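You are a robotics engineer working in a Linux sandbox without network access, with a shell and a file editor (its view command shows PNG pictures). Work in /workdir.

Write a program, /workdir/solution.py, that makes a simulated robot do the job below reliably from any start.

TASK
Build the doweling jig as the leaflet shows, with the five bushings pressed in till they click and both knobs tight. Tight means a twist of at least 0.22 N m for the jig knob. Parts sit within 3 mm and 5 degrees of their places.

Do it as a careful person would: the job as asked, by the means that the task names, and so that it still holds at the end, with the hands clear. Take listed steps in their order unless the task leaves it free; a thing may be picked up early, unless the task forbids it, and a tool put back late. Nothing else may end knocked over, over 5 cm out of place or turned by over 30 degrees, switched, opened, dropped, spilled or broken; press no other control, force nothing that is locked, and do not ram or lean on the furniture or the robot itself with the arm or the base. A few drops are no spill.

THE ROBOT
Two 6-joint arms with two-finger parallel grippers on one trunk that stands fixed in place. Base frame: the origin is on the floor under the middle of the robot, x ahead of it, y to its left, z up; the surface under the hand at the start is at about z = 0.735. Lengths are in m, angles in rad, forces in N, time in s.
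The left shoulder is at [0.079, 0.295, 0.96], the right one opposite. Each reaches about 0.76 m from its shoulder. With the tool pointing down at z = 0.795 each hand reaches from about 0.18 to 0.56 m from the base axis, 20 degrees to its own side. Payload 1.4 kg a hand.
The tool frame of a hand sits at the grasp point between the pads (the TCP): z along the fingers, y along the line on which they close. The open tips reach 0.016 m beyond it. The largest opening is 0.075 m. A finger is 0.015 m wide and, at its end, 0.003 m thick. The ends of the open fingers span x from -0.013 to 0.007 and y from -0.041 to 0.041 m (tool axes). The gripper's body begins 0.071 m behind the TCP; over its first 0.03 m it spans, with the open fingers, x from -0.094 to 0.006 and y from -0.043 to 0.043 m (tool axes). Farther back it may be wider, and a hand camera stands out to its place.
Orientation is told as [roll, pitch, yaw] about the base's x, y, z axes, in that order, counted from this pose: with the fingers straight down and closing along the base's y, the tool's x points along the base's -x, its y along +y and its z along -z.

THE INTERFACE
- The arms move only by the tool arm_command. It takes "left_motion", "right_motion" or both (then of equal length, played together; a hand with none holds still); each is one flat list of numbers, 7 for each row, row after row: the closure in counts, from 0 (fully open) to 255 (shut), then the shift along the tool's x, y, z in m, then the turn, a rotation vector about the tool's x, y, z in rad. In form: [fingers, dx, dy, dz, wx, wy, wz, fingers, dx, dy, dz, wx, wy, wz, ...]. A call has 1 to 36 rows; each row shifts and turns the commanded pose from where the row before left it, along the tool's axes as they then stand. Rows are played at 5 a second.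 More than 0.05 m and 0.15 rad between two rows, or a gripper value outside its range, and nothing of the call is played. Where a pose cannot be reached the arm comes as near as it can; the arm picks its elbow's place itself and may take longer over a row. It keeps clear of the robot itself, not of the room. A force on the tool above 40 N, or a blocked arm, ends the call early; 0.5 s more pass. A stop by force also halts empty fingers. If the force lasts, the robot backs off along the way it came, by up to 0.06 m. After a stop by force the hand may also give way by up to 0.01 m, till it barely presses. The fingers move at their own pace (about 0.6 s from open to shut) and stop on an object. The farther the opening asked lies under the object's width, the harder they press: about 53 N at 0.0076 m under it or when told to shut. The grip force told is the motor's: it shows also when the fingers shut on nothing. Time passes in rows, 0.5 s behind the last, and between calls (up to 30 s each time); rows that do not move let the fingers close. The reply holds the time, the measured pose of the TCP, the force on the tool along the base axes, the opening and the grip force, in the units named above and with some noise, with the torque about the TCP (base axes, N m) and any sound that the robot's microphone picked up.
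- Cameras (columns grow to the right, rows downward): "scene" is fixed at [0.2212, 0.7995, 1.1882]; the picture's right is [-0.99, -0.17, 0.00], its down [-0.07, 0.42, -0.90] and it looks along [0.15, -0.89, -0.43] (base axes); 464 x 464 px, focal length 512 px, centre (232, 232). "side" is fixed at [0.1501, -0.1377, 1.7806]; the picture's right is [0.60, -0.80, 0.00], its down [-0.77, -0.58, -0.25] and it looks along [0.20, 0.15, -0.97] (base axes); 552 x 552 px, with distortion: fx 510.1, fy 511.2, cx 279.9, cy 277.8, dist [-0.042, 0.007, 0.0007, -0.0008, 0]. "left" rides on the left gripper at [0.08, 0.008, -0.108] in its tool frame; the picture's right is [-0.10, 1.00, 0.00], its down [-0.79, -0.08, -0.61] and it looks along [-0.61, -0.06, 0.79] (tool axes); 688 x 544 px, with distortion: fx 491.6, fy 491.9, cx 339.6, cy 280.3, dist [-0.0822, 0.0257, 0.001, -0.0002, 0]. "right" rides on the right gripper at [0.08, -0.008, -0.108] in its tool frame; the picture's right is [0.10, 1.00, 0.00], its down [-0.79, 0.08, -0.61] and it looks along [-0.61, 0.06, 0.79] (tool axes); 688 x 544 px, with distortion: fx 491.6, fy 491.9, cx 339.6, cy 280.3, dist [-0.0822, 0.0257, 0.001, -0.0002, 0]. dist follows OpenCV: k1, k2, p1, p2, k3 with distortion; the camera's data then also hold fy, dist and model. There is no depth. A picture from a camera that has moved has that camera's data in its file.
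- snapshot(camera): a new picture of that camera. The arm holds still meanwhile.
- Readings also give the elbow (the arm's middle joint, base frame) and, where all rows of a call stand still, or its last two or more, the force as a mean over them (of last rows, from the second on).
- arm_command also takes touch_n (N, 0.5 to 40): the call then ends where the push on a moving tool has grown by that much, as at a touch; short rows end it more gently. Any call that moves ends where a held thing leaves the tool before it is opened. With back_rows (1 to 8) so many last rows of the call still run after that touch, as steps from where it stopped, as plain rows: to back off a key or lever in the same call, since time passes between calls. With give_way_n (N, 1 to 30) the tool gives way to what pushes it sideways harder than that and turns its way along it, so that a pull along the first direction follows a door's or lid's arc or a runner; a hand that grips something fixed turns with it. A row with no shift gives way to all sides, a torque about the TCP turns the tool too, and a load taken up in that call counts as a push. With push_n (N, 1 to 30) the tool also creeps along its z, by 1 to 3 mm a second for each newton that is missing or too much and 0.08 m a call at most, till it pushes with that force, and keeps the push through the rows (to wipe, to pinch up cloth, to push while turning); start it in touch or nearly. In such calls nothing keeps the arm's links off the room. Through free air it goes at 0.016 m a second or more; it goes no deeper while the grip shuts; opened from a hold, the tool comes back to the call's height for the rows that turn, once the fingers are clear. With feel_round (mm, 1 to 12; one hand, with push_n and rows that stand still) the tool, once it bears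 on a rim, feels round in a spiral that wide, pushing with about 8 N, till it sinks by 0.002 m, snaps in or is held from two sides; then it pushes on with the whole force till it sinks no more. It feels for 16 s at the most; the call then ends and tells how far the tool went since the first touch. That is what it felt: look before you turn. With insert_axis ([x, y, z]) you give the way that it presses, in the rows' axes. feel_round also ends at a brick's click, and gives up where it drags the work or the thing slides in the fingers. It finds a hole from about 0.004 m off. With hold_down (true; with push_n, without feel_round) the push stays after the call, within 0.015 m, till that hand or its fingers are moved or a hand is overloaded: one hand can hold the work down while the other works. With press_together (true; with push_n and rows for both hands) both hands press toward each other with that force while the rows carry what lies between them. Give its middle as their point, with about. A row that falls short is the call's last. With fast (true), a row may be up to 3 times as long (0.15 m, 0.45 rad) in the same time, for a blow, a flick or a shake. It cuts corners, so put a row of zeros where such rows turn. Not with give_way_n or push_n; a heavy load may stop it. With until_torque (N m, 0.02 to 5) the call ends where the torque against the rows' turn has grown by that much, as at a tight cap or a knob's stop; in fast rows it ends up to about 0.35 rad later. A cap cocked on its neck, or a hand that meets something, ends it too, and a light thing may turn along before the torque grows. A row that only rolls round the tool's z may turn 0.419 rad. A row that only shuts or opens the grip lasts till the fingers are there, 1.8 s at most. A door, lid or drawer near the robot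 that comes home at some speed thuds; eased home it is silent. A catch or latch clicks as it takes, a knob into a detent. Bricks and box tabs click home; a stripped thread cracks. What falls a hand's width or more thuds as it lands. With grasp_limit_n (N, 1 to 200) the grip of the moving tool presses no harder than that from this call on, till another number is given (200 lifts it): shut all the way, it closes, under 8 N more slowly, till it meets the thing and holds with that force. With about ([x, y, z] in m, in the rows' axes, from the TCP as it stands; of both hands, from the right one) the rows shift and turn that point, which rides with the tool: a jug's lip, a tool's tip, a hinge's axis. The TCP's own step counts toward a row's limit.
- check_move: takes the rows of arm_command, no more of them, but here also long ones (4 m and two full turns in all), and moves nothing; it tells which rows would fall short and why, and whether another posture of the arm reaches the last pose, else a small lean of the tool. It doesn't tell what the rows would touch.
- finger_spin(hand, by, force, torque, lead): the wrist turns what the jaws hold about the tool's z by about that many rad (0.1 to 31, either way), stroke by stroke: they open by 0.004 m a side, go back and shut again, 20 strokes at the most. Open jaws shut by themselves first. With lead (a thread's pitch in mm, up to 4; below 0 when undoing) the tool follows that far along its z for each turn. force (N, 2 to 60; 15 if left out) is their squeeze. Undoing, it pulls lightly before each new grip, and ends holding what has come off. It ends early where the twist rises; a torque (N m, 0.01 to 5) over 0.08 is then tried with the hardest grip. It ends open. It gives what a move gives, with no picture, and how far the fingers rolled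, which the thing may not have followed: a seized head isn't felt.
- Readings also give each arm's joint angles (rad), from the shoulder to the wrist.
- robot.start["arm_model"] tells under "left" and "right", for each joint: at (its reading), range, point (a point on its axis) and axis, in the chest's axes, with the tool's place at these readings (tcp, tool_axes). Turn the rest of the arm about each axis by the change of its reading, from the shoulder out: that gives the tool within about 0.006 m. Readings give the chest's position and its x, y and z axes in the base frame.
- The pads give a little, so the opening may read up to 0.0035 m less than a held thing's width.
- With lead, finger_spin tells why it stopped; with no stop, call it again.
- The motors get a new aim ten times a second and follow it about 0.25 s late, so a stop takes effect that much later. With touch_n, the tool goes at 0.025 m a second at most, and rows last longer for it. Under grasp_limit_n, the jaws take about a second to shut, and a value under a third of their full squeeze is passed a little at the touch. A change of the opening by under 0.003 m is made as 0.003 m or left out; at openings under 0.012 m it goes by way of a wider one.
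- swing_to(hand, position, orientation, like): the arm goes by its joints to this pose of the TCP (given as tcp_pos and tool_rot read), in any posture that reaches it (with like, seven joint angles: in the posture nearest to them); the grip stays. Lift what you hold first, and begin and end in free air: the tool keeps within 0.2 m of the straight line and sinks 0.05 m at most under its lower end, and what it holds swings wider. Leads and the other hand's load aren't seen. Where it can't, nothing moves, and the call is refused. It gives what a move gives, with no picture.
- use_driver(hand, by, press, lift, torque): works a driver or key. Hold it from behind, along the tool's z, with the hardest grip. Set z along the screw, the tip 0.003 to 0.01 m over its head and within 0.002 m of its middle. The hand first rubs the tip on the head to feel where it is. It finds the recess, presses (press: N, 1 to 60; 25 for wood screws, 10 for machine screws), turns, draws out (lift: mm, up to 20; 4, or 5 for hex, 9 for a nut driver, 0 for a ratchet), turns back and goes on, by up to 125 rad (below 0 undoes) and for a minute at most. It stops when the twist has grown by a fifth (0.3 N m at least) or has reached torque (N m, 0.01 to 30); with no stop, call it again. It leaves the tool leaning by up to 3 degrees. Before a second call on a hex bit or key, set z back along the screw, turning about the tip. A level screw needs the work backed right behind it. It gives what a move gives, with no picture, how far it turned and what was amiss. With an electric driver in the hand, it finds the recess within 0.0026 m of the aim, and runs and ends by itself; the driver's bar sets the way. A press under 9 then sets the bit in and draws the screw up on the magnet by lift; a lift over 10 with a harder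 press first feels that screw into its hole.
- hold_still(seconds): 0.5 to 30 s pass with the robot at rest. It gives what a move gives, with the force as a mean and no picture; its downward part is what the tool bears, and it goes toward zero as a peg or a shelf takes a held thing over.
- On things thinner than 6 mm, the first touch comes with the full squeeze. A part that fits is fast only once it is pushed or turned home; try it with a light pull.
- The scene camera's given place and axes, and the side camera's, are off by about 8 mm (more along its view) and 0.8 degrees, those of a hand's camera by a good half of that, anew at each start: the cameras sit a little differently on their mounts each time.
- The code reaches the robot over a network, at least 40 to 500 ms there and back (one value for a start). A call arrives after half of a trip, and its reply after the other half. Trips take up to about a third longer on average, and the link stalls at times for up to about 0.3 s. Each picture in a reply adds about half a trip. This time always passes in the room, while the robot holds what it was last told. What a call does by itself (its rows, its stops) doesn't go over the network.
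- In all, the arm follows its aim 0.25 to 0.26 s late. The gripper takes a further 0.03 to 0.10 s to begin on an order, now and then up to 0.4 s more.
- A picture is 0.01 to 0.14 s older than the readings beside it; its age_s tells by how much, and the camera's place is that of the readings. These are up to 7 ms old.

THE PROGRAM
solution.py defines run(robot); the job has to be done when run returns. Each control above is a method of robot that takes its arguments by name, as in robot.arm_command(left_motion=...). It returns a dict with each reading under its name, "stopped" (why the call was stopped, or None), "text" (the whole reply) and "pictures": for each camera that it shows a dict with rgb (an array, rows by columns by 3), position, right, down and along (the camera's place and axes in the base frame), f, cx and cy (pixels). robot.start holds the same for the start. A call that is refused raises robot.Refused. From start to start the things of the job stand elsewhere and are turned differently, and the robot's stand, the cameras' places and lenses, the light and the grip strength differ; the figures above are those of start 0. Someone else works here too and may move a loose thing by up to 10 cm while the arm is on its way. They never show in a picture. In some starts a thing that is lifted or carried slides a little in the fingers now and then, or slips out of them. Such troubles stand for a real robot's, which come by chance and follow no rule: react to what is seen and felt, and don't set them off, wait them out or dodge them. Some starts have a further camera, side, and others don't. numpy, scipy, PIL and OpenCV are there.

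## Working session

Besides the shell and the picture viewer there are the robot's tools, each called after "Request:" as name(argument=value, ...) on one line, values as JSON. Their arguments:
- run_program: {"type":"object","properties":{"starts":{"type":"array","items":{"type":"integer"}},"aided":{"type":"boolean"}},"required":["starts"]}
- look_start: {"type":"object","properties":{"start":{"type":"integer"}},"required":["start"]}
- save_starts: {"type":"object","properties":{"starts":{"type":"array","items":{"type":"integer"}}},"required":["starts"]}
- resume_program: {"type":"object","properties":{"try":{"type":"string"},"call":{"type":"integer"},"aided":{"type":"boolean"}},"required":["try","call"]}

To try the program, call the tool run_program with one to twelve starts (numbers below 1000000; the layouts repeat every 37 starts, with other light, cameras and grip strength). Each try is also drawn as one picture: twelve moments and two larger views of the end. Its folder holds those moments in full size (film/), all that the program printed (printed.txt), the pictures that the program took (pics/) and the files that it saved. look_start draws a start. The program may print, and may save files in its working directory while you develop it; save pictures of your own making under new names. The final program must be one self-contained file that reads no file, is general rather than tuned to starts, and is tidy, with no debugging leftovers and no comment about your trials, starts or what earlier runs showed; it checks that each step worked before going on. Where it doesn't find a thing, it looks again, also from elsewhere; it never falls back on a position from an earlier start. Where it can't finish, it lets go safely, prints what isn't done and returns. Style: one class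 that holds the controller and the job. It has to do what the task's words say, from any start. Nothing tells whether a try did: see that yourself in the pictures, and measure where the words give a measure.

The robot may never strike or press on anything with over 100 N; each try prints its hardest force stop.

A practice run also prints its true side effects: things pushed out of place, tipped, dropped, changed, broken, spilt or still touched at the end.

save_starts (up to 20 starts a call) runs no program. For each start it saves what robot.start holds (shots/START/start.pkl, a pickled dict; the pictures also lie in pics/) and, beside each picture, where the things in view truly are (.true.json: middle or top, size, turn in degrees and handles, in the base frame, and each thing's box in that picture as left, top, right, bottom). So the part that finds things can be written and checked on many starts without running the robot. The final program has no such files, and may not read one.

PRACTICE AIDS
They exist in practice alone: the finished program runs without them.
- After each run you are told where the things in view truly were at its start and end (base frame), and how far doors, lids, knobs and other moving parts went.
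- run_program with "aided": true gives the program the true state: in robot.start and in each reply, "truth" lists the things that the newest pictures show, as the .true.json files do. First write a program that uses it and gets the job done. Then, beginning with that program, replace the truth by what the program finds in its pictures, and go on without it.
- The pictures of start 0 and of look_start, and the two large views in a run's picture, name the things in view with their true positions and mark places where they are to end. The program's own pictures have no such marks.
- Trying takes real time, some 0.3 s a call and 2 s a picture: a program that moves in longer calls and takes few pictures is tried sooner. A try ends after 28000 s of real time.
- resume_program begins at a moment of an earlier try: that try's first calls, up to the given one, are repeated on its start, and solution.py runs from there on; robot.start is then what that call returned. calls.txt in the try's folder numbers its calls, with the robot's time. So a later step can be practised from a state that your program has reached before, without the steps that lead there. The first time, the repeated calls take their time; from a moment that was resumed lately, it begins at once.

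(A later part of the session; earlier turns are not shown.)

```bash
cd /workdir; cat dev/d_image.py dev/e_class.py
```

```text
# ---------------------------------------------------------------- pictures

TONES = np.array([[0.3, 0.5, 0.2], [0.55, -0.55, 0.0], [0.25, 0.25, -0.5]], np.float32).T
TINTS = np.array([[0.3, 0.5, 0.2], [1, -1, 0], [0, 1, -1]]).T
VIVID = np.float32([1, 5, 5])
FAINT_EDGE = 0.02


def develop(picture):
    """A view: the undistorted picture with its brightness and colour channels."""
    lens = np.array([[picture["f"], 0, picture["cx"]], [0, picture.get("fy", picture["f"]), picture["cy"]], [0, 0, 1]])
    rgb = cv2.undistort(np.ascontiguousarray(picture["rgb"]), lens, np.array(picture.get("dist", np.zeros(5)), float))
    grey = np.median(rgb[::8, ::8], (0, 1)) + 1
    tones = cv2.GaussianBlur(np.float32(rgb * (grey.mean() / grey)) @ TONES, (0, 0), 0.8)
    return Record(rgb=rgb, tones=tones, focal=np.diag(lens)[:2], centre=lens[:2, 2], fields={},
                  free=np.ones(rgb.shape[:2], np.uint8))


def project(view, camera, points):
    seen = local(camera, points)
    return seen[..., :2] / np.maximum(seen[..., 2:], 1e-3) * view.focal + view.centre


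def sample(image, pixels, blend=cv2.INTER_LINEAR):
    """The image's values at the pixels (rows by columns by 2); zero outside of it."""
    return cv2.remap(image, pixels.astype(np.float32).clip(-1e4, 1e4), None, blend)


def edge_weight(strength):
    return strength**2 / (strength**2 + FAINT_EDGE**2)


def edge_field(view, blur):
    """Sharp edges as vectors at twice the angle of their normal, spread by blur pixels. Colour counts for more than
    brightness: it tells steel from the bench, and shadows have none."""
    if not view.fields:
        gain = 0.125 * VIVID / (view.tones[..., :1] + 30)
        gx, gy = cv2.Sobel(view.tones, -1, 1, 0) * gain, cv2.Sobel(view.tones, -1, 0, 1) * gain
        field = np.dstack([(gx * gx - gy * gy).sum(2), 2 * (gx * gy).sum(2)])
        size, angle = np.linalg.norm(field, axis=2)**0.5 + 1e-6, np.arctan2(field[..., 1], field[..., 0]) / 2
        grid, step = np.dstack(np.indices(size.shape)[::-1]), np.dstack([np.cos(angle), np.sin(angle)])
        beside = np.array([sample(size, grid + away * step) for away in (-1, 1, -3, 3)])
        sharp = (size - beside[2:].min(0)).clip(0) * (size >= beside[:2].max(0))
        view.fields[0] = field * (view.free * edge_weight(sharp) / size**2)[..., None]
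    if blur not in view.fields:
        view.fields[blur] = cv2.GaussianBlur(view.fields[0], (0, 0), blur) * np.float32(3.5 * blur)
    return view.fields[blur]


def field_score(view, blur, pixels, normals):
    """For each row of pixels: how well they lie on edges that have these normals."""
    found = sample(edge_field(view, blur), pixels)
    return (found[..., 0] * (normals[:, 0]**2 - normals[:, 1]**2) + found[..., 1] * 2 * normals.prod(1)).clip(-0.2, 1).mean(-1)


def find_edges(view, pixels, normals, reach):
    """For each pixel: how far along its normal the best edge within reach lies, and that edge's weight."""
    steps = np.arange(-reach - 1, reach + 1.1, 0.5)
    across = pixels[:, None] + steps[:, None] * normals[:, None]
    profile = sum(sample(view.tones, across + k * (normals[:, ::-1] * (-1, 1))[:, None]) for k in (-1.3, 0, 1.3)) / 3
    slope = np.linalg.norm(profile[:, 2:] - profile[:, :-2], axis=2)
    before, middle, after, steps = slope[:, :-2], slope[:, 1:-1], slope[:, 2:], steps[2:-2]
    weight = edge_weight(middle / (profile[:, 2:-2, 0] + 30)) * ((middle >= before) & (middle > after))
    best = np.arange(len(pixels)), (weight * middle**0.3 * np.exp(-0.5 * (steps / reach)**2)).argmax(1)
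    bend = np.minimum(before[best] - 2 * middle[best] + after[best], -1e-6)
    return steps[best[1]] + np.clip(0.25 * (before[best] - after[best]) / bend, -0.3, 0.3), weight[best]


def pixel_motion(view, camera, points):
    """How the pixels of points in the base frame move (n x 2 x 6) with a motion (v, w) of these points."""
    seen = local(camera, points)
    slope = np.concatenate([np.tile(np.eye(2), (len(seen), 1, 1)), -(seen[:, :2] / seen[:, 2:])[..., None]], 2)
    slope = slope * (view.focal / seen[:, 2:])[..., None] @ camera[:3, :3].T
    return np.concatenate([slope, np.cross(points[:, None], slope)], 2)


def trace(view, camera, frame, points, tangents):
    """Edge points of a frame: their places in the base frame, their pixels and their normals in the picture."""
    points = place(frame, points)
    pixels = project(view, camera, points)
    along = project(view, camera, points + 1e-5 * tangents @ frame[:3, :3].T) - pixels
    return points, pixels, along[:, ::-1] * (-1, 1) / (np.linalg.norm(along, axis=1, keepdims=True) + 1e-15)


def in_view(view, pixels):
    return sample(view.free, pixels[None], cv2.INTER_NEAREST)[0] > 0


def paint_out(free, pixels, rim):
    hull = cv2.convexHull(pixels.clip(-5000, 5000).round().astype(np.int32))
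    cv2.fillConvexPoly(free, hull, 0)
    cv2.polylines(free, [hull], True, 0, rim)


def best_shift(view, pixels, normals, modes, random):
    """Anneals the amounts of the modes (n x 2 x k, pixels for one sigma each) that best lay the points on edges."""
    size = np.sqrt((modes**2).sum(1).mean(0)) + 1e-9
    blur = max([1] + [b for b in (2, 4, 8) if b < 0.5 * size.max()])
    tries, spread = np.zeros((1, len(size))), np.full(len(size), 1.3)
    while True:
        for count in 1200, 400:
            parents = tries[random.integers(len(tries), size=count)]
            tries = np.vstack([tries, parents + spread * random.standard_normal(parents.shape)])
            score = field_score(view, blur, pixels + np.einsum("nik,tk->tni", modes, tries, optimize=True), normals)
            tries = tries[np.argsort(0.004 * (tries**2).sum(1) - score)[:30]]
            spread = np.minimum(0.7 * blur / size, 0.7)
        if blur == 1:
            return tries[0]
        blur //= 2


# A map of the bench from above, in cells of 2.5 mm.
CELL = 2.5 * MM
BENCH = np.dstack(np.meshgrid(np.arange(0.11, 0.86, CELL), np.arange(-0.74, 0.48, CELL), indexing="ij"))


def bench_at(height):
    return np.dstack([BENCH, np.full(BENCH.shape[:2], TABLE + height)])


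def footprint_peaks(values, known, size, yaws, count):
    """The best places (score, x, y, yaw) for a rectangle that is high in the map and low all around."""
    half = int((np.hypot(*size) / 2 + 0.022) / CELL)
    cells = np.dstack(np.mgrid[-half:half + 1, -half:half + 1]) * CELL
    best, best_yaw = np.full(values.shape, -9.0), np.zeros(values.shape)
    for yaw in yaws:
        gap = (abs(cells @ rot_z(yaw)[:2, :2]) - np.array(size) / 2).max(2)
        inner, outer = gap < 0, (gap > 0.007) & (gap < 0.02)
        kernel = (inner / inner.sum() - outer / outer.sum()).astype(np.float32)
        score = cv2.filter2D(((values - 0.3) * known).astype(np.float32), -1, kernel, borderType=cv2.BORDER_CONSTANT)
        best, best_yaw = np.maximum(best, score), np.where(score > best, yaw, best_yaw)
    peaks = np.argwhere(best >= cv2.dilate(best, np.ones((9, 9))))
    return sorted(((best[i, j], *BENCH[i, j], best_yaw[i, j]) for i, j in peaks if best[i, j] > 0.1), reverse=True)[:count]


def blobs(bench, wanted):
    """The spots (x, y, 0) in the wanted part of the map where something small lies on plain bench, best first."""
    radius = np.hypot(*np.mgrid[-20:21, -20:21]) * CELL

    def mean(values, window):
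        total, count = (cv2.filter2D(np.float32(layer * bench.known), -1, window / window.sum()) for layer in (values, 1))
        return total / (count + 0.1)

    def lone(values, size, near, far):
        plain = np.maximum(bench.edgy, bench.solid) < 0.25
        return mean(values, np.exp(-(radius / size)**4)) * mean(plain, (radius > near) & (radius < far)).clip(0)**0.5

    score = np.maximum(lone(0.2 * bench.solid + 0.8 * bench.edgy, 0.014, 0.022, 0.035), 0.8 * lone(bench.solid, 0.02, 0.036, 0.05))
    peaks = np.argwhere((score >= cv2.dilate(score, np.ones((11, 11)))) & (score > 0.2) & wanted)
    return [np.r_[BENCH[i, j], 0] for i, j in sorted(peaks, key=lambda peak: -score[tuple(peak)])]


def leaflet_in(bench, behind):
    """The frame of the leaflet, which leans back from a long pale edge beyond this x, or None."""
    cells, best = np.dstack(np.mgrid[-45:46, -100:101]) * CELL, (0.3, None)
    for yaw in np.arange(-24, 25, 1.5) * DEG:
        back, along = np.moveaxis(cells @ rot_z(yaw)[:2, :2], 2, 0)
        sheet = (back > 0) & (back < 0.015) & (abs(along) < 0.21)
        around = (back > -0.02) & (back < 0.015) & (abs(along) < 0.24) & ~sheet
        score = cv2.filter2D(np.float32(bench.pale), -1, sheet / sheet.sum() - around / around.sum(), borderType=cv2.BORDER_CONSTANT)
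        score *= BENCH[..., 0] > behind
        if score.max() > best[0]:
            foot = pose((*BENCH[np.unravel_index(score.argmax(), score.shape)], TABLE), rot_z(yaw) @ rot_y(25 * DEG))
            best = score.max(), foot @ pose((0.046, 0, 0))
    return best[1]


def new_part(kind, frame=None, parent=None):
    """A thing on the bench. Its frame counts from its parent: the base frame (None), a hand or the bed."""
    return Record(identity=object(), kind=kind, shape=SHAPES.get(kind), frame=frame, parent=parent, slot=None)


def on_bench(shift, turn):
    """The spread of a pose that is free only along the bench."""
    return np.array([shift, shift, 0.4 * MM, 0.1 * DEG, 0.1 * DEG, turn])


class Mishap(Exception):
    """A step that did not work."""


class Lost(Mishap):
    """A part is no longer where it was believed to be."""

    def __init__(self, part, message):
        super().__init__(message)
        self.part = part


class JigBuilder:
    """The controller and the job."""

    def __init__(self, robot):
        self.robot, self.reading = robot, robot.start
        self.random = np.random.default_rng(0)
        self.parts, self.closure = [], dict.fromkeys(HANDS, 0)
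        self.command = {hand: self.read_tool(hand) for hand in HANDS}
        self.calibration = {hand: CALIBRATION_MEAN.copy() for hand in HANDS}
        self.slots = dict(zip(HANDS, np.arange(2 * TRUNK.stop).reshape(2, -1)))
        self.doubt = np.diag(np.tile(CALIBRATION_SPREAD**2, 2)) + np.tile(np.diag(SHARED_SPREAD**2), (2, 2))
        self.play_taken_at = {hand: self.joints(hand) for hand in HANDS}
        self.bed, self.bed_seen = self.add(new_part("bed", pose((0, 0, TABLE))), on_bench(0.1, 0.5)), False
        self.seats, self.shunned, self.heard, self.bench_area = seats(), [], "", None
        self.mount = {}
        for hand in HANDS:
            picture = robot.start["pictures"][hand]
            axes = Rotation.from_matrix(np.c_[picture["right"], picture["down"], picture["along"]]).as_matrix()
            self.mount[hand] = inverse(self.read_tool(hand)) @ pose(picture["position"], axes)

    # ------------------------------------------------------------ what is believed

    def read_tool(self, hand):
        roll, pitch, yaw = self.reading[hand + "_tool_rot"]
        return pose(self.reading[hand + "_tcp_pos"], rot_z(yaw) @ rot_y(pitch) @ rot_x(roll) @ DOWN)

    def joints(self, hand):
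        return solve_joints(hand, self.read_tool(hand))

    def trunk(self, hand):
        return twisted(CHEST, self.calibration[hand][TRUNK]) @ inverse(CHEST)

    def true_chain(self, hand, joints):
        return chain(hand, joints + error_basis(hand, joints) @ self.calibration[hand], self.trunk(hand))

    def joints_for(self, hand, tool):
        """The joint readings at which the tool truly has this pose."""
        joints = solve_joints(hand, inverse(self.trunk(hand)) @ tool)
        return joints - error_basis(hand, joints) @ self.calibration[hand]

    def tool(self, hand):
        """Where the tool truly is, as far as it is known."""
        return self.true_chain(hand, self.joints(hand))[0]

    def camera_on(self, hand):
        return twisted(self.mount[hand], self.calibration[hand][MOUNT])

    def camera(self, view):
        return self.true_chain(view.hand, view.joints)[0] @ self.camera_on(view.hand)

    def origin(self, part, view=None):
        """The frame that the part's own counts from."""
        if part.parent is None:
            return np.eye(4)
        if part.parent is self.bed:
            return self.bed.frame
        return self.true_chain(view.hand, view.joints)[0] if view and view.hand == part.parent else self.tool(part.parent)

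    def where(self, part, view=None):
        return self.origin(part, view) @ part.frame

    def add(self, part, spread):
        part.slot = len(self.doubt) + np.arange(6)
        self.doubt = np.pad(self.doubt, (0, 6))
        self.parts.append(part)
        self.forget(part, spread)
        return part

    def loose(self, kind):
        """The known parts of this kind that have no seat yet."""
        return [part for part in self.parts if part.kind == kind and all(seat.part is not part for seat in self.seats)]

    def lacking(self, kind):
        """How many parts of this kind are still to be found."""
        return max(sum(seat.kind == kind for seat in self.seats), 1) - sum(part.kind == kind for part in self.parts)

    def forget(self, part, spread):
        """Starts the part's pose anew, with this spread of its shifts and turns."""
        self.doubt[part.slot] = self.doubt[:, part.slot] = 0
        self.loosen(part, spread)

    def loosen(self, part, spread):
        self.doubt[part.slot, part.slot] += np.square(spread)

    def renew_play(self, hand, joints):
        """The farther the joints have gone, the less their last play says about the present one."""
        kept = 0.8 * np.exp(-abs(joints - self.play_taken_at[hand]).max() / 0.15)
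        slot = self.slots[hand][PLAY]
        self.play_taken_at[hand] = joints
        self.calibration[hand][PLAY] *= kept
        self.doubt[slot] *= kept
        self.doubt[:, slot] *= kept
        self.doubt[slot, slot] += (1 - kept**2) * JOINT_PLAY**2

    def influence(self, view, part):
        """How the part moves (v, w) before the camera with each unknown."""
        hand, slot = view.hand, self.slots[view.hand]
        tool, points, directions = self.true_chain(hand, view.joints)
        out = np.zeros((6, len(self.doubt)))
        if part.parent != hand:
            out[:, slot] = -np.c_[np.cross(points, directions), directions].T @ error_basis(hand, view.joints)
            out[:, slot[TRUNK]] = -screws(CHEST[:3, 3], np.eye(3))
        out[:, slot[MOUNT]] = -screws(place(tool, self.camera_on(hand)[:3, 3]), tool[:3, :3])
        if part.slot is not None:
            out[:, part.slot] = screws(self.where(part, view)[:3, 3], self.origin(part, view)[:3, :3])
        if part.parent is self.bed:
            out[:, self.bed.slot] = screws(self.bed.frame[:3, 3], np.eye(3))
        return out

    def belief(self):
        return dict(self.calibration), [part.frame for part in self.parts]

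    def believe(self, belief, change):
        for hand in HANDS:
            self.calibration[hand] = belief[0][hand] + change[self.slots[hand]]
        for part, frame in zip(self.parts, belief[1]):
            part.frame = twisted(frame, change[part.slot])

    # ------------------------------------------------------------ seeing

    def make_view(self, hand, picture):
        view = develop(picture)
        view.hand, view.joints, view.width = hand, self.joints(hand), self.reading[hand + "_gripper_width"]
        return view

    def mask_gripper(self, view, fingers=True):
        camera = self.camera_on(view.hand)
        view.free[:], view.fields = 0, {}
        view.free[6:-6, 6:-6] = 1
        body = np.array([[x, y, z] for x, z in ((8, -52), (8, -95), (-70, -66)) for y in (-90, 90)]) * MM
        for corners in [body] + [finger_corners(view.width, side) for side in (-1, 1) if fingers]:
            paint_out(view.free, project(view, camera, corners), 9)

    def visible_edges(self, view, part):
        """The part's edge points and tangents that nothing known hides, in its own frame, and their share of all."""
        if part.kind == "fingers":
            return *finger_edges(view.width), 1.0
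        camera, frame = self.camera(view), self.where(part, view)
        eye = camera[:3, 3]
        step = max(norm(eye - frame[:3, 3]), 0.15) / (70 if RADIUS[part.kind] > 0.05 else 180)
        points, tangents = edges_from(part.shape, local(frame, eye), step)
        spots = place(frame, points)
        shown = in_view(view, project(view, camera, spots))
        shown[shown] = ~self.hidden(spots[shown], eye, view, part)
        return points[shown], tangents[shown], shown.mean()

    def hidden(self, spots, eye, view, but=None):
        """Which of the spots lie behind the robot's plinth or a known thing."""
        behind = crossed(PLINTH, spots, eye, 3 * MM)
        if len(spots):
            middle = spots.mean(0)
            sight, size = eye - middle, np.linalg.norm(spots - middle, axis=1).max()
            for other in self.parts:
                there = self.where(other, view)
                away = there[:3, 3] - middle
                away -= sight * np.clip(away @ sight / (sight @ sight), 0, 1)
                if other is not but and away @ away < (size + RADIUS[other.kind])**2:
                    behind |= crossed(other.shape, local(there, spots), local(there, eye))
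        return behind

    def sight(self, view, part, needed=0.4):
        """Fits the part to the picture's edges and, if enough of them are there, takes in what that tells
        of the part and of the arm. Returns the share of its edges that were found."""
        before, change = self.belief(), np.zeros(len(self.doubt))
        *edges, _ = self.visible_edges(view, part)
        if len(edges[0]) < 15:
            return 0.0
        camera, influence = self.camera(view), self.influence(view, part)
        spots, pixels, normals = trace(view, camera, self.where(part, view), *edges)
        motion = pixel_motion(view, camera, spots)
        whiten = np.linalg.cholesky(np.einsum("nik,nil->kl", motion, motion) / len(spots) + 1e-6 * np.eye(6)).T
        sizes, shapes = np.linalg.eigh(whiten @ influence @ self.doubt @ influence.T @ whiten.T)
        if sizes[-1] > 1:
            shapes, sizes = shapes[:, sizes > 0.1], np.sqrt(sizes[sizes > 0.1])
            amounts = best_shift(view, pixels, normals, motion @ np.linalg.solve(whiten, shapes * sizes), self.random)
            change = self.doubt @ influence.T @ whiten.T @ shapes @ (amounts / sizes)
        for reach in 4, 3, 3, 2, 2:
            self.believe(before, change)
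            if reach != 2:
                *edges, _ = self.visible_edges(view, part)
            if len(edges[0]) < 15:
                share = 0.0
                break
            camera, influence = self.camera(view), self.influence(view, part)
            spots, pixels, normals = trace(view, camera, self.where(part, view), *edges)
            offset, weight = find_edges(view, pixels, normals, reach)
            share = float((weight * np.exp(-0.5 * (offset / 1.2)**2)).mean())
            weight = weight / (1 + (3 * offset / reach)**2) * 4 * min(1, 40 / len(offset))
            slope = np.einsum("ni,nik->nk", normals, pixel_motion(view, camera, spots))
            firmness, lever = slope.T @ (slope * weight[:, None]), self.doubt @ influence.T
            gain = lever @ np.linalg.inv(np.eye(6) + firmness @ influence @ lever)
            change = gain @ (slope.T @ (weight * offset) + firmness @ influence @ change)
        self.believe(before, change * (share >= needed))
        if share >= needed:
            self.doubt -= gain @ firmness @ lever.T
            self.doubt = (self.doubt + self.doubt.T) / 2
        return share

    def nudge(self, view, part, frame):
        """Takes in that the view shows the part roughly at this frame."""
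        now, lever = self.where(part, view), self.doubt @ self.influence(view, part).T
        basis = screws(now[:3, 3], np.eye(3))
        rough = basis @ np.diag(np.repeat([6 * MM, 3 * DEG], 3)**2) @ basis.T
        gain = lever @ np.linalg.inv(self.influence(view, part) @ lever + rough)
        self.believe(self.belief(), gain @ basis @ twist_between(now, frame))
        self.doubt = self.doubt - gain @ lever.T

    def take_in(self, view):
        """Readies a new view; open fingers in it tell how the camera sits."""
        self.renew_play(view.hand, view.joints)
        if view.width > OPEN - 2 * MM and self.doubt[self.slots[view.hand][6], self.slots[view.hand][6]] > (0.3 * MM)**2:
            self.mask_gripper(view, fingers=False)
            self.sight(view, new_part("fingers", np.eye(4), view.hand))
        self.mask_gripper(view)
```

```bash
cd /workdir; cat dev/f_find.py dev/g_move.py
```

```text
    # ------------------------------------------------------------ finding things

    def unexplained(self, view, but=()):
        """The pixels that show neither the gripper nor a known thing."""
        camera, free = self.camera(view), view.free.copy()
        for part in self.parts:
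            for solid in part.shape[:1 + 4 * (part is self.bed) + 2 * (part.kind in HEADS)] * (part not in but):
                corners = place(self.where(part, view), corners_of(solid))
                if local(camera, corners)[:, 2].min() > 0.02:
                    paint_out(free, project(view, camera, corners), 7)
        return free

    def bench_map(self, views, height, but=()):
        """Seen from above: how much the bench at this height looks like wood or any solid thing, how pale and how rich
        in edges it is, and where that is known. Things already found are left out."""
        points = bench_at(height)
        total = np.zeros((*points.shape[:2], 5), np.float32)
        for view in views:
            camera = self.camera(view)
            free = view.unexplained = self.unexplained(view, but)
            pixels, away = project(view, camera, points), camera[:3, 3] - points
            distance = np.linalg.norm(away, axis=2)
            weight = sample(free, pixels, cv2.INTER_NEAREST) * (away[..., 2] > 0.5 * distance) * away[..., 2] / distance**3
            weight[weight > 0] *= ~crossed(PLINTH, points[weight > 0], camera[:3, 3], 5 * MM)
            if weight.any():
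                colour = np.log(sample(cv2.blur(view.rgb, (3, 3)), pixels) + np.float32(10))
                warmth, light = colour[..., 0] - colour[..., 2], colour[..., 1]
                warmth -= np.percentile(warmth[weight > 0], 15)
                light -= np.median(light[(weight > 0) & (warmth < 0.04)])
                edges = sample(cv2.GaussianBlur(np.linalg.norm(edge_field(view, 0), axis=2)**2, (0, 0), 3), pixels)
                layers = np.dstack([(warmth - 0.07) / 0.08, (light - 0.18) / 0.1, (-light - 0.25) / 0.2, 7 * edges, np.ones_like(light)])
                total += weight[..., None] * layers.clip(0, 1)
        warm, pale, dark, edgy = (total[..., :4] / (total[..., 4:] + 1e-9)).transpose(2, 0, 1)
        return Record(wood=np.maximum(warm, pale), solid=np.maximum(warm, dark), pale=pale, edgy=edgy, known=total[..., 4] > 0)

    def find_bed(self, view):
        """Finds the bed, and which way round it lies, in a view whose own place may still be rough."""
        bench = self.bench_map([view], 0.02, but=self.parts)
        before, doubt, best = self.belief(), self.doubt, None
        for _, x, y, yaw in footprint_peaks(bench.wood, bench.known, (0.285, 0.115), np.arange(0, np.pi, 4 * DEG), 2):
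            for turn in yaw, yaw + np.pi:
                if self.bed_seen and abs(wrap(turn - heading(self.bed.frame[:3, 0]))) > 1:
                    continue
                self.doubt, frame = doubt.copy(), pose((x, y, TABLE), rot_z(turn))
                self.bed.frame = self.bed.frame if self.bed_seen else frame
                self.nudge(view, self.bed, frame)
                share = self.sight(view, self.bed)
                if share > (best[0] if best else 0.5):
                    best = share, self.belief(), self.doubt
                self.believe(before, np.zeros(len(doubt)))
        self.doubt = best[2] if best else doubt
        if best:
            self.believe(best[1], np.zeros(len(doubt)))
            self.bed_seen = True
        return best and best[0]

    def best_views(self, views, spot, count=3):
        """The views that show this spot of the bench best."""
        around = spot + 0.014 * np.array([[0, 0, 0], [1, 0, 0], [-1, 0, 0], [0, 1, 0], [0, -1, 0]])
        rated = []
        for view in views:
            camera = self.camera(view)
            eye = camera[:3, 3]
            shown = in_view(view, project(view, camera, around))
            shown[shown] = ~self.hidden(around[shown], eye, view)
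            if shown.sum() >= 3:
                rated.append((shown.mean()**2 * (eye[2] - spot[2])**0.5 / norm(eye - spot)**1.5, len(rated), view))
        return [view for rating, _, view in sorted(rated, reverse=True)[:count] if rating > 0.45 * max(rated)[0]]

    def match(self, views, kind, frames, reach, together=True):
        """Shifts each frame along the bench, by up to reach, to where its edges fit best: (score, frame), best first."""
        shifts, found = np.mgrid[-7:8, -7:8].reshape(2, -1).T * reach / 7, []
        for frame in frames:
            scores, total = [np.zeros(len(shifts))], 20
            for view in views:
                (*edges, shown), camera = self.visible_edges(view, new_part(kind, frame)), self.camera(view)
                if len(edges[0]) >= 15:
                    spots, pixels, normals = trace(view, camera, frame, *edges)
                    moved = pixels + np.einsum("nik,tk->tni", pixel_motion(view, camera, spots)[..., :2], shifts)
                    blur = 3 if reach / 7 * view.focal[0] / norm(camera[:3, 3] - frame[:3, 3]) > 2.4 else 1.5 if together else 1
                    scores.append(field_score(view, blur, moved, normals) * len(spots))
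                    total += len(spots) * (1 if kind in FOOTPRINTS else max(1, 0.8 / shown))
            score = np.sum(scores, 0)
            found.append(((score.max() if together else np.max(scores, 1).sum()) / total, shifted(frame, np.r_[shifts[score.argmax()], 0])))
        return sorted(found, key=lambda pair: -pair[0])

    def surroundings(self, view, kind, frame):
        """How many stray edges lie just around the thing, how much better it stands out from the bench than its
        border does, and its colour against the bench: lightness, redness and yellowness, as logs of ratios."""
        camera = self.camera(view)
        eye, outside = local(frame, camera[:3, 3]), np.ones_like(view.free)
        for solid in SHAPES[kind]:
            if solid.kind != "ring":
                paint_out(outside, project(view, camera, place(frame, corners_of(solid))), 1)
        scale = view.focal[0] / norm(eye)
        x, y, width, height = cv2.boundingRect(1 - outside)
        box = np.s_[max(y - 45, 0):y + height + 45, max(x - 45, 0):x + width + 45]
        out, inward = (cv2.distanceTransform(mask, cv2.DIST_L2, 3) for mask in (outside[box], 1 - outside[box]))
        free, colour = view.unexplained[box] > 0, np.log(cv2.blur(view.rgb[box], (3, 3)) + 8.0) @ TINTS
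        own, border = free & (inward > 0.8 * MM * scale), free & (out > 1.5 + MM * scale) & (out < 1.5 + 5 * MM * scale)
        ground = colour[free & (out > 8 * MM * scale) & (out < 45)]
        if min(own.sum(), border.sum(), len(ground)) < 10:
            return np.full(5, np.nan)
        colour -= np.median(ground[ground[:, 1] + ground[:, 2] <= np.median(ground[:, 1] + ground[:, 2])], 0)
        odd = np.minimum(np.linalg.norm(colour / (0.6, 0.035, 0.045), axis=2), 1)
        stray = (np.linalg.norm(edge_field(view, 0)[box][border], axis=1)**4).sum() / ((out > 0) & (out < 1.2)).sum()
        return np.r_[stray, odd[own].mean() - odd[border].mean(), np.median(colour[own], 0)]

    def identify(self, views, kind, frames, reach):
        """The likeliest place of a thing of this kind that lies about like one of the frames: its score and frame."""
        best = Record(score=-1.0, kind=kind, frame=frames[0])
        coarse = self.match(views, kind, frames, reach)
        for score, frame in coarse[:6]:
            if score > max(0.12, coarse[0][0] - 0.15):
                turns = np.linspace(-6, 6, 5) * DEG * np.sqrt(min(1, 0.03 / RADIUS[kind])) if len(frames) > 1 else [0]
                score, frame = self.match(views, kind, [twisted(frame, np.r_[np.zeros(5), turn]) for turn in turns], 2.5 * MM, False)[0]
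                looks = np.array([self.surroundings(view, kind, frame) for view in views])
                if np.isfinite(looks).any() and not self.taken(frame):
                    looks = np.nanmean(looks, 0)
                    low, high = np.reshape(COLOURS[kind], (3, 2)).T
                    off_colour = np.maximum(np.maximum(low - looks[2:], looks[2:] - high), 0) @ (0.4, 1.5, 1.2)
                    total = score - 0.3 * looks[0] + 0.4 * looks[1] - off_colour
                    if total > best.score:
                        best = Record(score=total, kind=kind, frame=frame, feat=np.r_[score,0,off_colour,looks])
        return best

    def best_sightings(self, views, spot, kinds, ways=1):
        """For each kind and way to rest: how well it explains what these views show at a spot. Best first."""
        views = self.best_views(views, spot + (TABLE + 0.01) * UP)
        found = [self.identify(views, kind, laid_out(way, spot), 0.011 + 0.008 * (RADIUS[kind] > 0.035))
                 for kind in kinds for way in RESTS[kind][:ways]]
        return sorted(found, key=lambda sighting: -sighting.score)

    def taken(self, frame):
        """Whether a known thing is already there."""
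        spot = place(frame, [(0, 0, 2 * MM)])
        return any(distance_to(part.shape, local(self.where(part), spot))[0] < 6 * MM for part in self.parts)

    def accept(self, views, sighting):
        """Takes the sighted thing into what is believed."""
        part = self.add(new_part(sighting.kind, sighting.frame), on_bench(2 * MM, 0.1 * MM / RADIUS[sighting.kind] * 12))
        for view in self.best_views(views, sighting.frame[:3, 3] + 0.02 * UP, 3 + 5 * (part.kind in FOOTPRINTS)):
            self.renew_play(view.hand, view.joints)
            self.sight(view, part, 0.55)
        for view in views:
            view.unexplained = self.unexplained(view)

    def find_large(self, views):
        """Finds the long parts and the holder."""
        bench = self.bench_map(views, 0.012)
        for kind in filter(self.lacking, FOOTPRINTS):
            found = [self.identify(self.best_views(views, np.array([x, y, TABLE + 0.02])), kind,
                                   [pose((x, y, TABLE), rot_z(yaw + turn * DEG)) for turn in range(-6, 7, 2)], 0.011)
                     for _, x, y, yaw in footprint_peaks(bench.wood, bench.known, FOOTPRINTS[kind], np.arange(0, np.pi, 4 * DEG), 4)]
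            best = max(found, key=lambda sighting: sighting.score, default=None)
            if best and best.score > LIKELY:
                self.accept(views, best)

    def find_small(self, views, ways=1, count=40, looks=8):
        """Finds the small parts that are lacking; goes for a close look at those that the views leave in doubt."""
        def kinds():
            return [kind for kind in RESTS if kind not in FOOTPRINTS and self.lacking(kind)]

        bench = self.bench_map(views, 0.008)
        wanted = (abs(BENCH - self.bed.frame[:2, 3]) < (0.4, 0.56)).all(2) & (BENCH[..., 0] < 0.78)
        doubtful = []
        for rank, spot in enumerate(blobs(bench, wanted)[:count]):
            for best in self.best_sightings(views, spot, kinds(), ways)[:1]:
                if best.score > SURE and not self.taken(best.frame):
                    self.accept(views, best)
                elif best.score > 0:
                    doubtful.append((best.score - 0.012 * rank, best.frame))
        for _, frame in sorted(doubtful, key=lambda pair: -pair[0]):
            if looks and kinds() and not self.taken(frame):
                looks -= 1
                for view in self.look_at(frame[:3, 3], 0.1):
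                    best = self.best_sightings([view], frame[:3, 3] * (1, 1, 0), kinds(), ways)[0]
                    if best.score > LIKELY and not self.taken(best.frame):
                        self.accept([view], best)

    def survey(self, offset):
        """Looks over the whole bench with both hands, from their lookouts shifted by this offset."""
        views = []
        for hand in HANDS:
            self.set_jaws(hand, OPEN)
        for lookouts in zip(*LOOKOUTS.values()):
            self.play({hand: self.rows(hand, [pose(np.add(at[:3], offset), rot_z(at[4]) @ rot_y(at[3]) @ DOWN)], straight=False)
                       for hand, at in zip(HANDS, lookouts)}, rest=2)
            views += [self.look(hand) for hand in HANDS]
        tied = set()
        for view in sorted(views, key=lambda view: norm(project(view, self.camera(view), MIDDLE) - view.centre * (1, 0.6))):
            self.renew_play(view.hand, view.joints)
            if view.hand in tied:
                self.sight(view, self.bed, 0.55)
            elif self.find_bed(view):
                tied.add(view.hand)
        if self.bed_seen:
            leaflet = leaflet_in(self.bench_map(views, 0), self.bed.frame[0, 3] + 0.12)
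            if leaflet is not None and self.lacking("leaflet"):
                self.add(new_part("leaflet", leaflet), np.zeros(6))
            self.find_large(views)
            self.find_small(views)

    # ------------------------------------------------------------ moving

    def call(self, control, **arguments):
        self.reading = getattr(self.robot, control)(**arguments)
        self.heard += "".join(line for line in self.reading["text"].splitlines() if line.startswith("heard"))
        return self.reading["stopped"]

    def as_read(self, hand, tool):
        """What the tool reads when it truly has this pose."""
        return chain(hand, self.joints_for(hand, tool))[0]

    def loaded(self, hand, tool, point, force):
        """The joints to command so that the soft arm, held at this pose, presses down on a point with this force."""
        joints = self.joints_for(hand, tool)
        _, points, directions = self.true_chain(hand, joints)
        return joints - force * np.cross(directions, point - points)[:, 2] / STIFFNESS

    def rows(self, hand, aims, step=0.045, straight=True, fast=False):
        """Rows that lead the hand's command through these poses, straight or by its joints."""
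        here, rows = self.command[hand], []
        for aim in aims:
            start, whole, joints = here, twist_between(here, aim), solve_joints(hand, np.array([here, aim]))
            longest = np.array([step, 0.148]) * (2.2 if fast else 1)
            count = int(max(np.linalg.norm(whole.reshape(2, 3), axis=1) / longest)) + 1
            while True:
                way = [start] + [twisted(start, whole * share) if straight else chain(hand, (1 - share, share) @ joints)[0]
                                 for share in np.arange(1, count) / count] + [aim]
                steps = np.array([twist_between(np.eye(4), inverse(a) @ b) for a, b in zip(way, way[1:])])
                if (np.linalg.norm(steps.reshape(-1, 2, 3), axis=2) < longest * (1.08, 1)).all():
                    break
                count, straight = count + 1, straight or count > 80
            here, rows = aim, rows + steps.tolist()
        return rows

    def play(self, rows, rest=1, **options):
        """Plays rows ({hand: rows}) and a few still ones behind them. Returns why it stopped early, or None."""
        count = max(map(len, rows.values())) + rest
        for first in range(0, count, 36):
            batch = {hand: np.array((own + [[0.0] * 6] * count)[:count][first:first + 36]) for hand, own in rows.items()}
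            motions = {hand + "_motion": np.insert(own, 0, self.closure[hand], 1).ravel().tolist() for hand, own in batch.items()}
            stopped = self.call("arm_command", **motions, **options)
            for hand, own in batch.items():
                for row in own:
                    self.command[hand] = self.command[hand] @ pose(row[:3], rot(row[3:]))
                if stopped or f"{hand} hand out of reach" in self.reading["text"]:
                    self.command[hand] = self.read_tool(hand)
            if stopped:
                return stopped

    def steer(self, hand, aims, step=0.015, rest=1, **options):
        """Moves the command on by as much as the tool has to go to pass through these true poses."""
        here = self.read_tool(hand)
        aims = [twisted(self.command[hand], twist_between(here, self.as_read(hand, aim))) for aim in aims]
        return self.play({hand: self.rows(hand, aims, step)}, rest, **options)

    def lead(self, hand):
        """How far the command lies beyond the tool; the soft arm pushes in proportion."""
        return self.command[hand][:3, 3] - self.read_tool(hand)[:3, 3]

    def relax(self, hand):
        """Takes the command back to where the tool is."""
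        self.play({hand: self.rows(hand, [self.read_tool(hand)], 0.02)})

    def look(self, hand):
        view = self.make_view(hand, self.robot.snapshot(camera=hand)["pictures"][hand])
        self.take_in(view)
        view.unexplained = self.unexplained(view)
        return view

    def set_jaws(self, hand, width):
        self.closure[hand] = float(np.clip(255 * (1 - width / OPEN), 0, 255))

    def work_jaws(self, hand, width):
        self.set_jaws(hand, width)
        self.play({hand: []}, rest=2)
        return self.reading[hand + "_gripper_width"]

    def lifted(self, hand, tool, points, height):
        """A pose in reach, about above this one, at which all the hand's points are so high over the bench."""
        raised = shifted(tool, UP * max(TABLE + height - place(tool, points)[:, 2].min(), 0))
        inward = (shoulder(hand) - tool[:3, 3]) * (1, 1, 0)
        tries = np.array([shifted(raised, inward / norm(inward) * pull) for pull in (0, 0.02, 0.05, 0.08, -0.03, 0.12, -0.07, 0.16)])
        return tries[np.argmax(np.minimum(self.margin(hand, tries), 0.05))]

    def travel(self, hand, goal):
        """Takes the hand and what it holds through free air to this pose."""
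        held = [part for part in self.parts if part.parent == hand]
        points, slack = gripper_points(max(self.reading[hand + "_gripper_width"], OPEN * (1 - self.closure[hand] / 255)))
        for part in held:
            body = np.vstack([outline(part.shape, eye, 0.008)[0] for eye in (UP, -UP)])
            points, slack = np.vstack([points, place(part.frame, body)]), np.r_[slack, np.full(len(body), 2 * MM)]
        start, best = self.tool(hand), None
        for height in 0, 0.08, 0.14, 0.18, 0.23:
            stops = [self.lifted(hand, end, points, height) for end in (start, goal) if height] + [goal]
            postures = [self.joints(hand)] + [self.joints_for(hand, stop) for stop in stops]
            way = np.array([self.true_chain(hand, joints)[0] for a, b in zip(postures, postures[1:])
                            for joints in np.linspace(a, b, 2 + int(abs(b - a).max() / 0.04))])
            room = self.room(points @ way[:, :3, :3].swapaxes(1, 2) + way[:, None, :3, 3], slack, held)
            needed = np.min([room[end] + 0.2 * np.linalg.norm(way[:, :3, 3] - way[end, :3, 3], axis=1) for end in (0, -1)], 0)
            spare = min((room - np.minimum(needed, 0.022)).min() + 2 * MM, 0)
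            if best is None or spare > best[0]:
                best = spare, stops
            if spare == 0:
                break
        stops = [stop for stop, last in zip(best[1], [start] + best[1]) if stop is goal or norm(twist_between(last, stop)) > 5 * MM]
        if self.play({hand: self.rows(hand, [self.as_read(hand, stop) for stop in stops], straight=False)}):
            raise Mishap(f"the {hand} arm was stopped on its way")

    def settle(self, hand, aim, across, along, points=((0, 0, 0.01),), tries=5):
        """Works the soft arm up to this pose, till these points of the tool's frame are near enough across and along
        the vertical. Returns the miss that is left, in multiples of what was allowed."""
        for left in range(tries, -1, -1):
            miss = place(self.tool(hand), points) - place(aim, points)
            miss = max(np.hypot(miss[:, 0], miss[:, 1]).max() / across, abs(miss[:, 2]).max() / along)
            if miss < 1 or not left or norm(self.lead(hand)) > 0.025:
                return miss
            self.steer(hand, [aim])

    def park(self, hand):
        """Takes the hand out of the way."""
        parked = pose((0.24, 0.42 * SIDE[hand], 0.99), rot_z(0.5 * SIDE[hand]) @ DOWN)
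        if norm(self.tool(hand)[:3, 3] - parked[:3, 3]) > 0.04:
            self.travel(hand, parked)

    def go_to(self, hand, goal):
        self.park(HANDS[hand == "left"])
        self.travel(hand, goal)

    def look_at(self, spot, distance):
        """Points a hand at the spot from about this far and takes a view, if any pose allows it."""
        tools = np.concatenate([facing(spot, ALL_ROUND, range(-45, 31, 15)) @ pose((0, 0, -away)) for away in (distance, distance + 0.04)])
        options = []
        for hand in HANDS:
            eyes = (tools @ self.mount[hand])[:, :3, 3]
            steep = (eyes - spot)[:, 2] / np.linalg.norm(eyes - spot, axis=1)
            way = abs(solve_joints(hand, tools) - self.joints(hand)).max(1)
            costs = self.rate(hand, tools, OPEN, None, 0.02) + 4 * (1 - steep) + 0.15 * way + 8 * np.linalg.norm(eyes - spot, axis=1)
            options += [(costs[index], hand, index, eyes[index]) for index in np.flatnonzero(np.isfinite(costs))]
        around = spot + 0.012 * np.array([[1, 0, 0.5], [-1, 0, 0.5], [0, 1, 0.5], [0, -1, 0.5]])
        options = [(cost + self.hidden(around, eye, None).sum(), hand, index) for cost, hand, index, eye in sorted(options)[:60]]
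        if not options:
            return []
        _, hand, index = min(options)
        self.set_jaws(hand, OPEN)
        self.go_to(hand, tools[index])
        self.play({hand: []}, rest=1)
        return [self.look(hand)]
```

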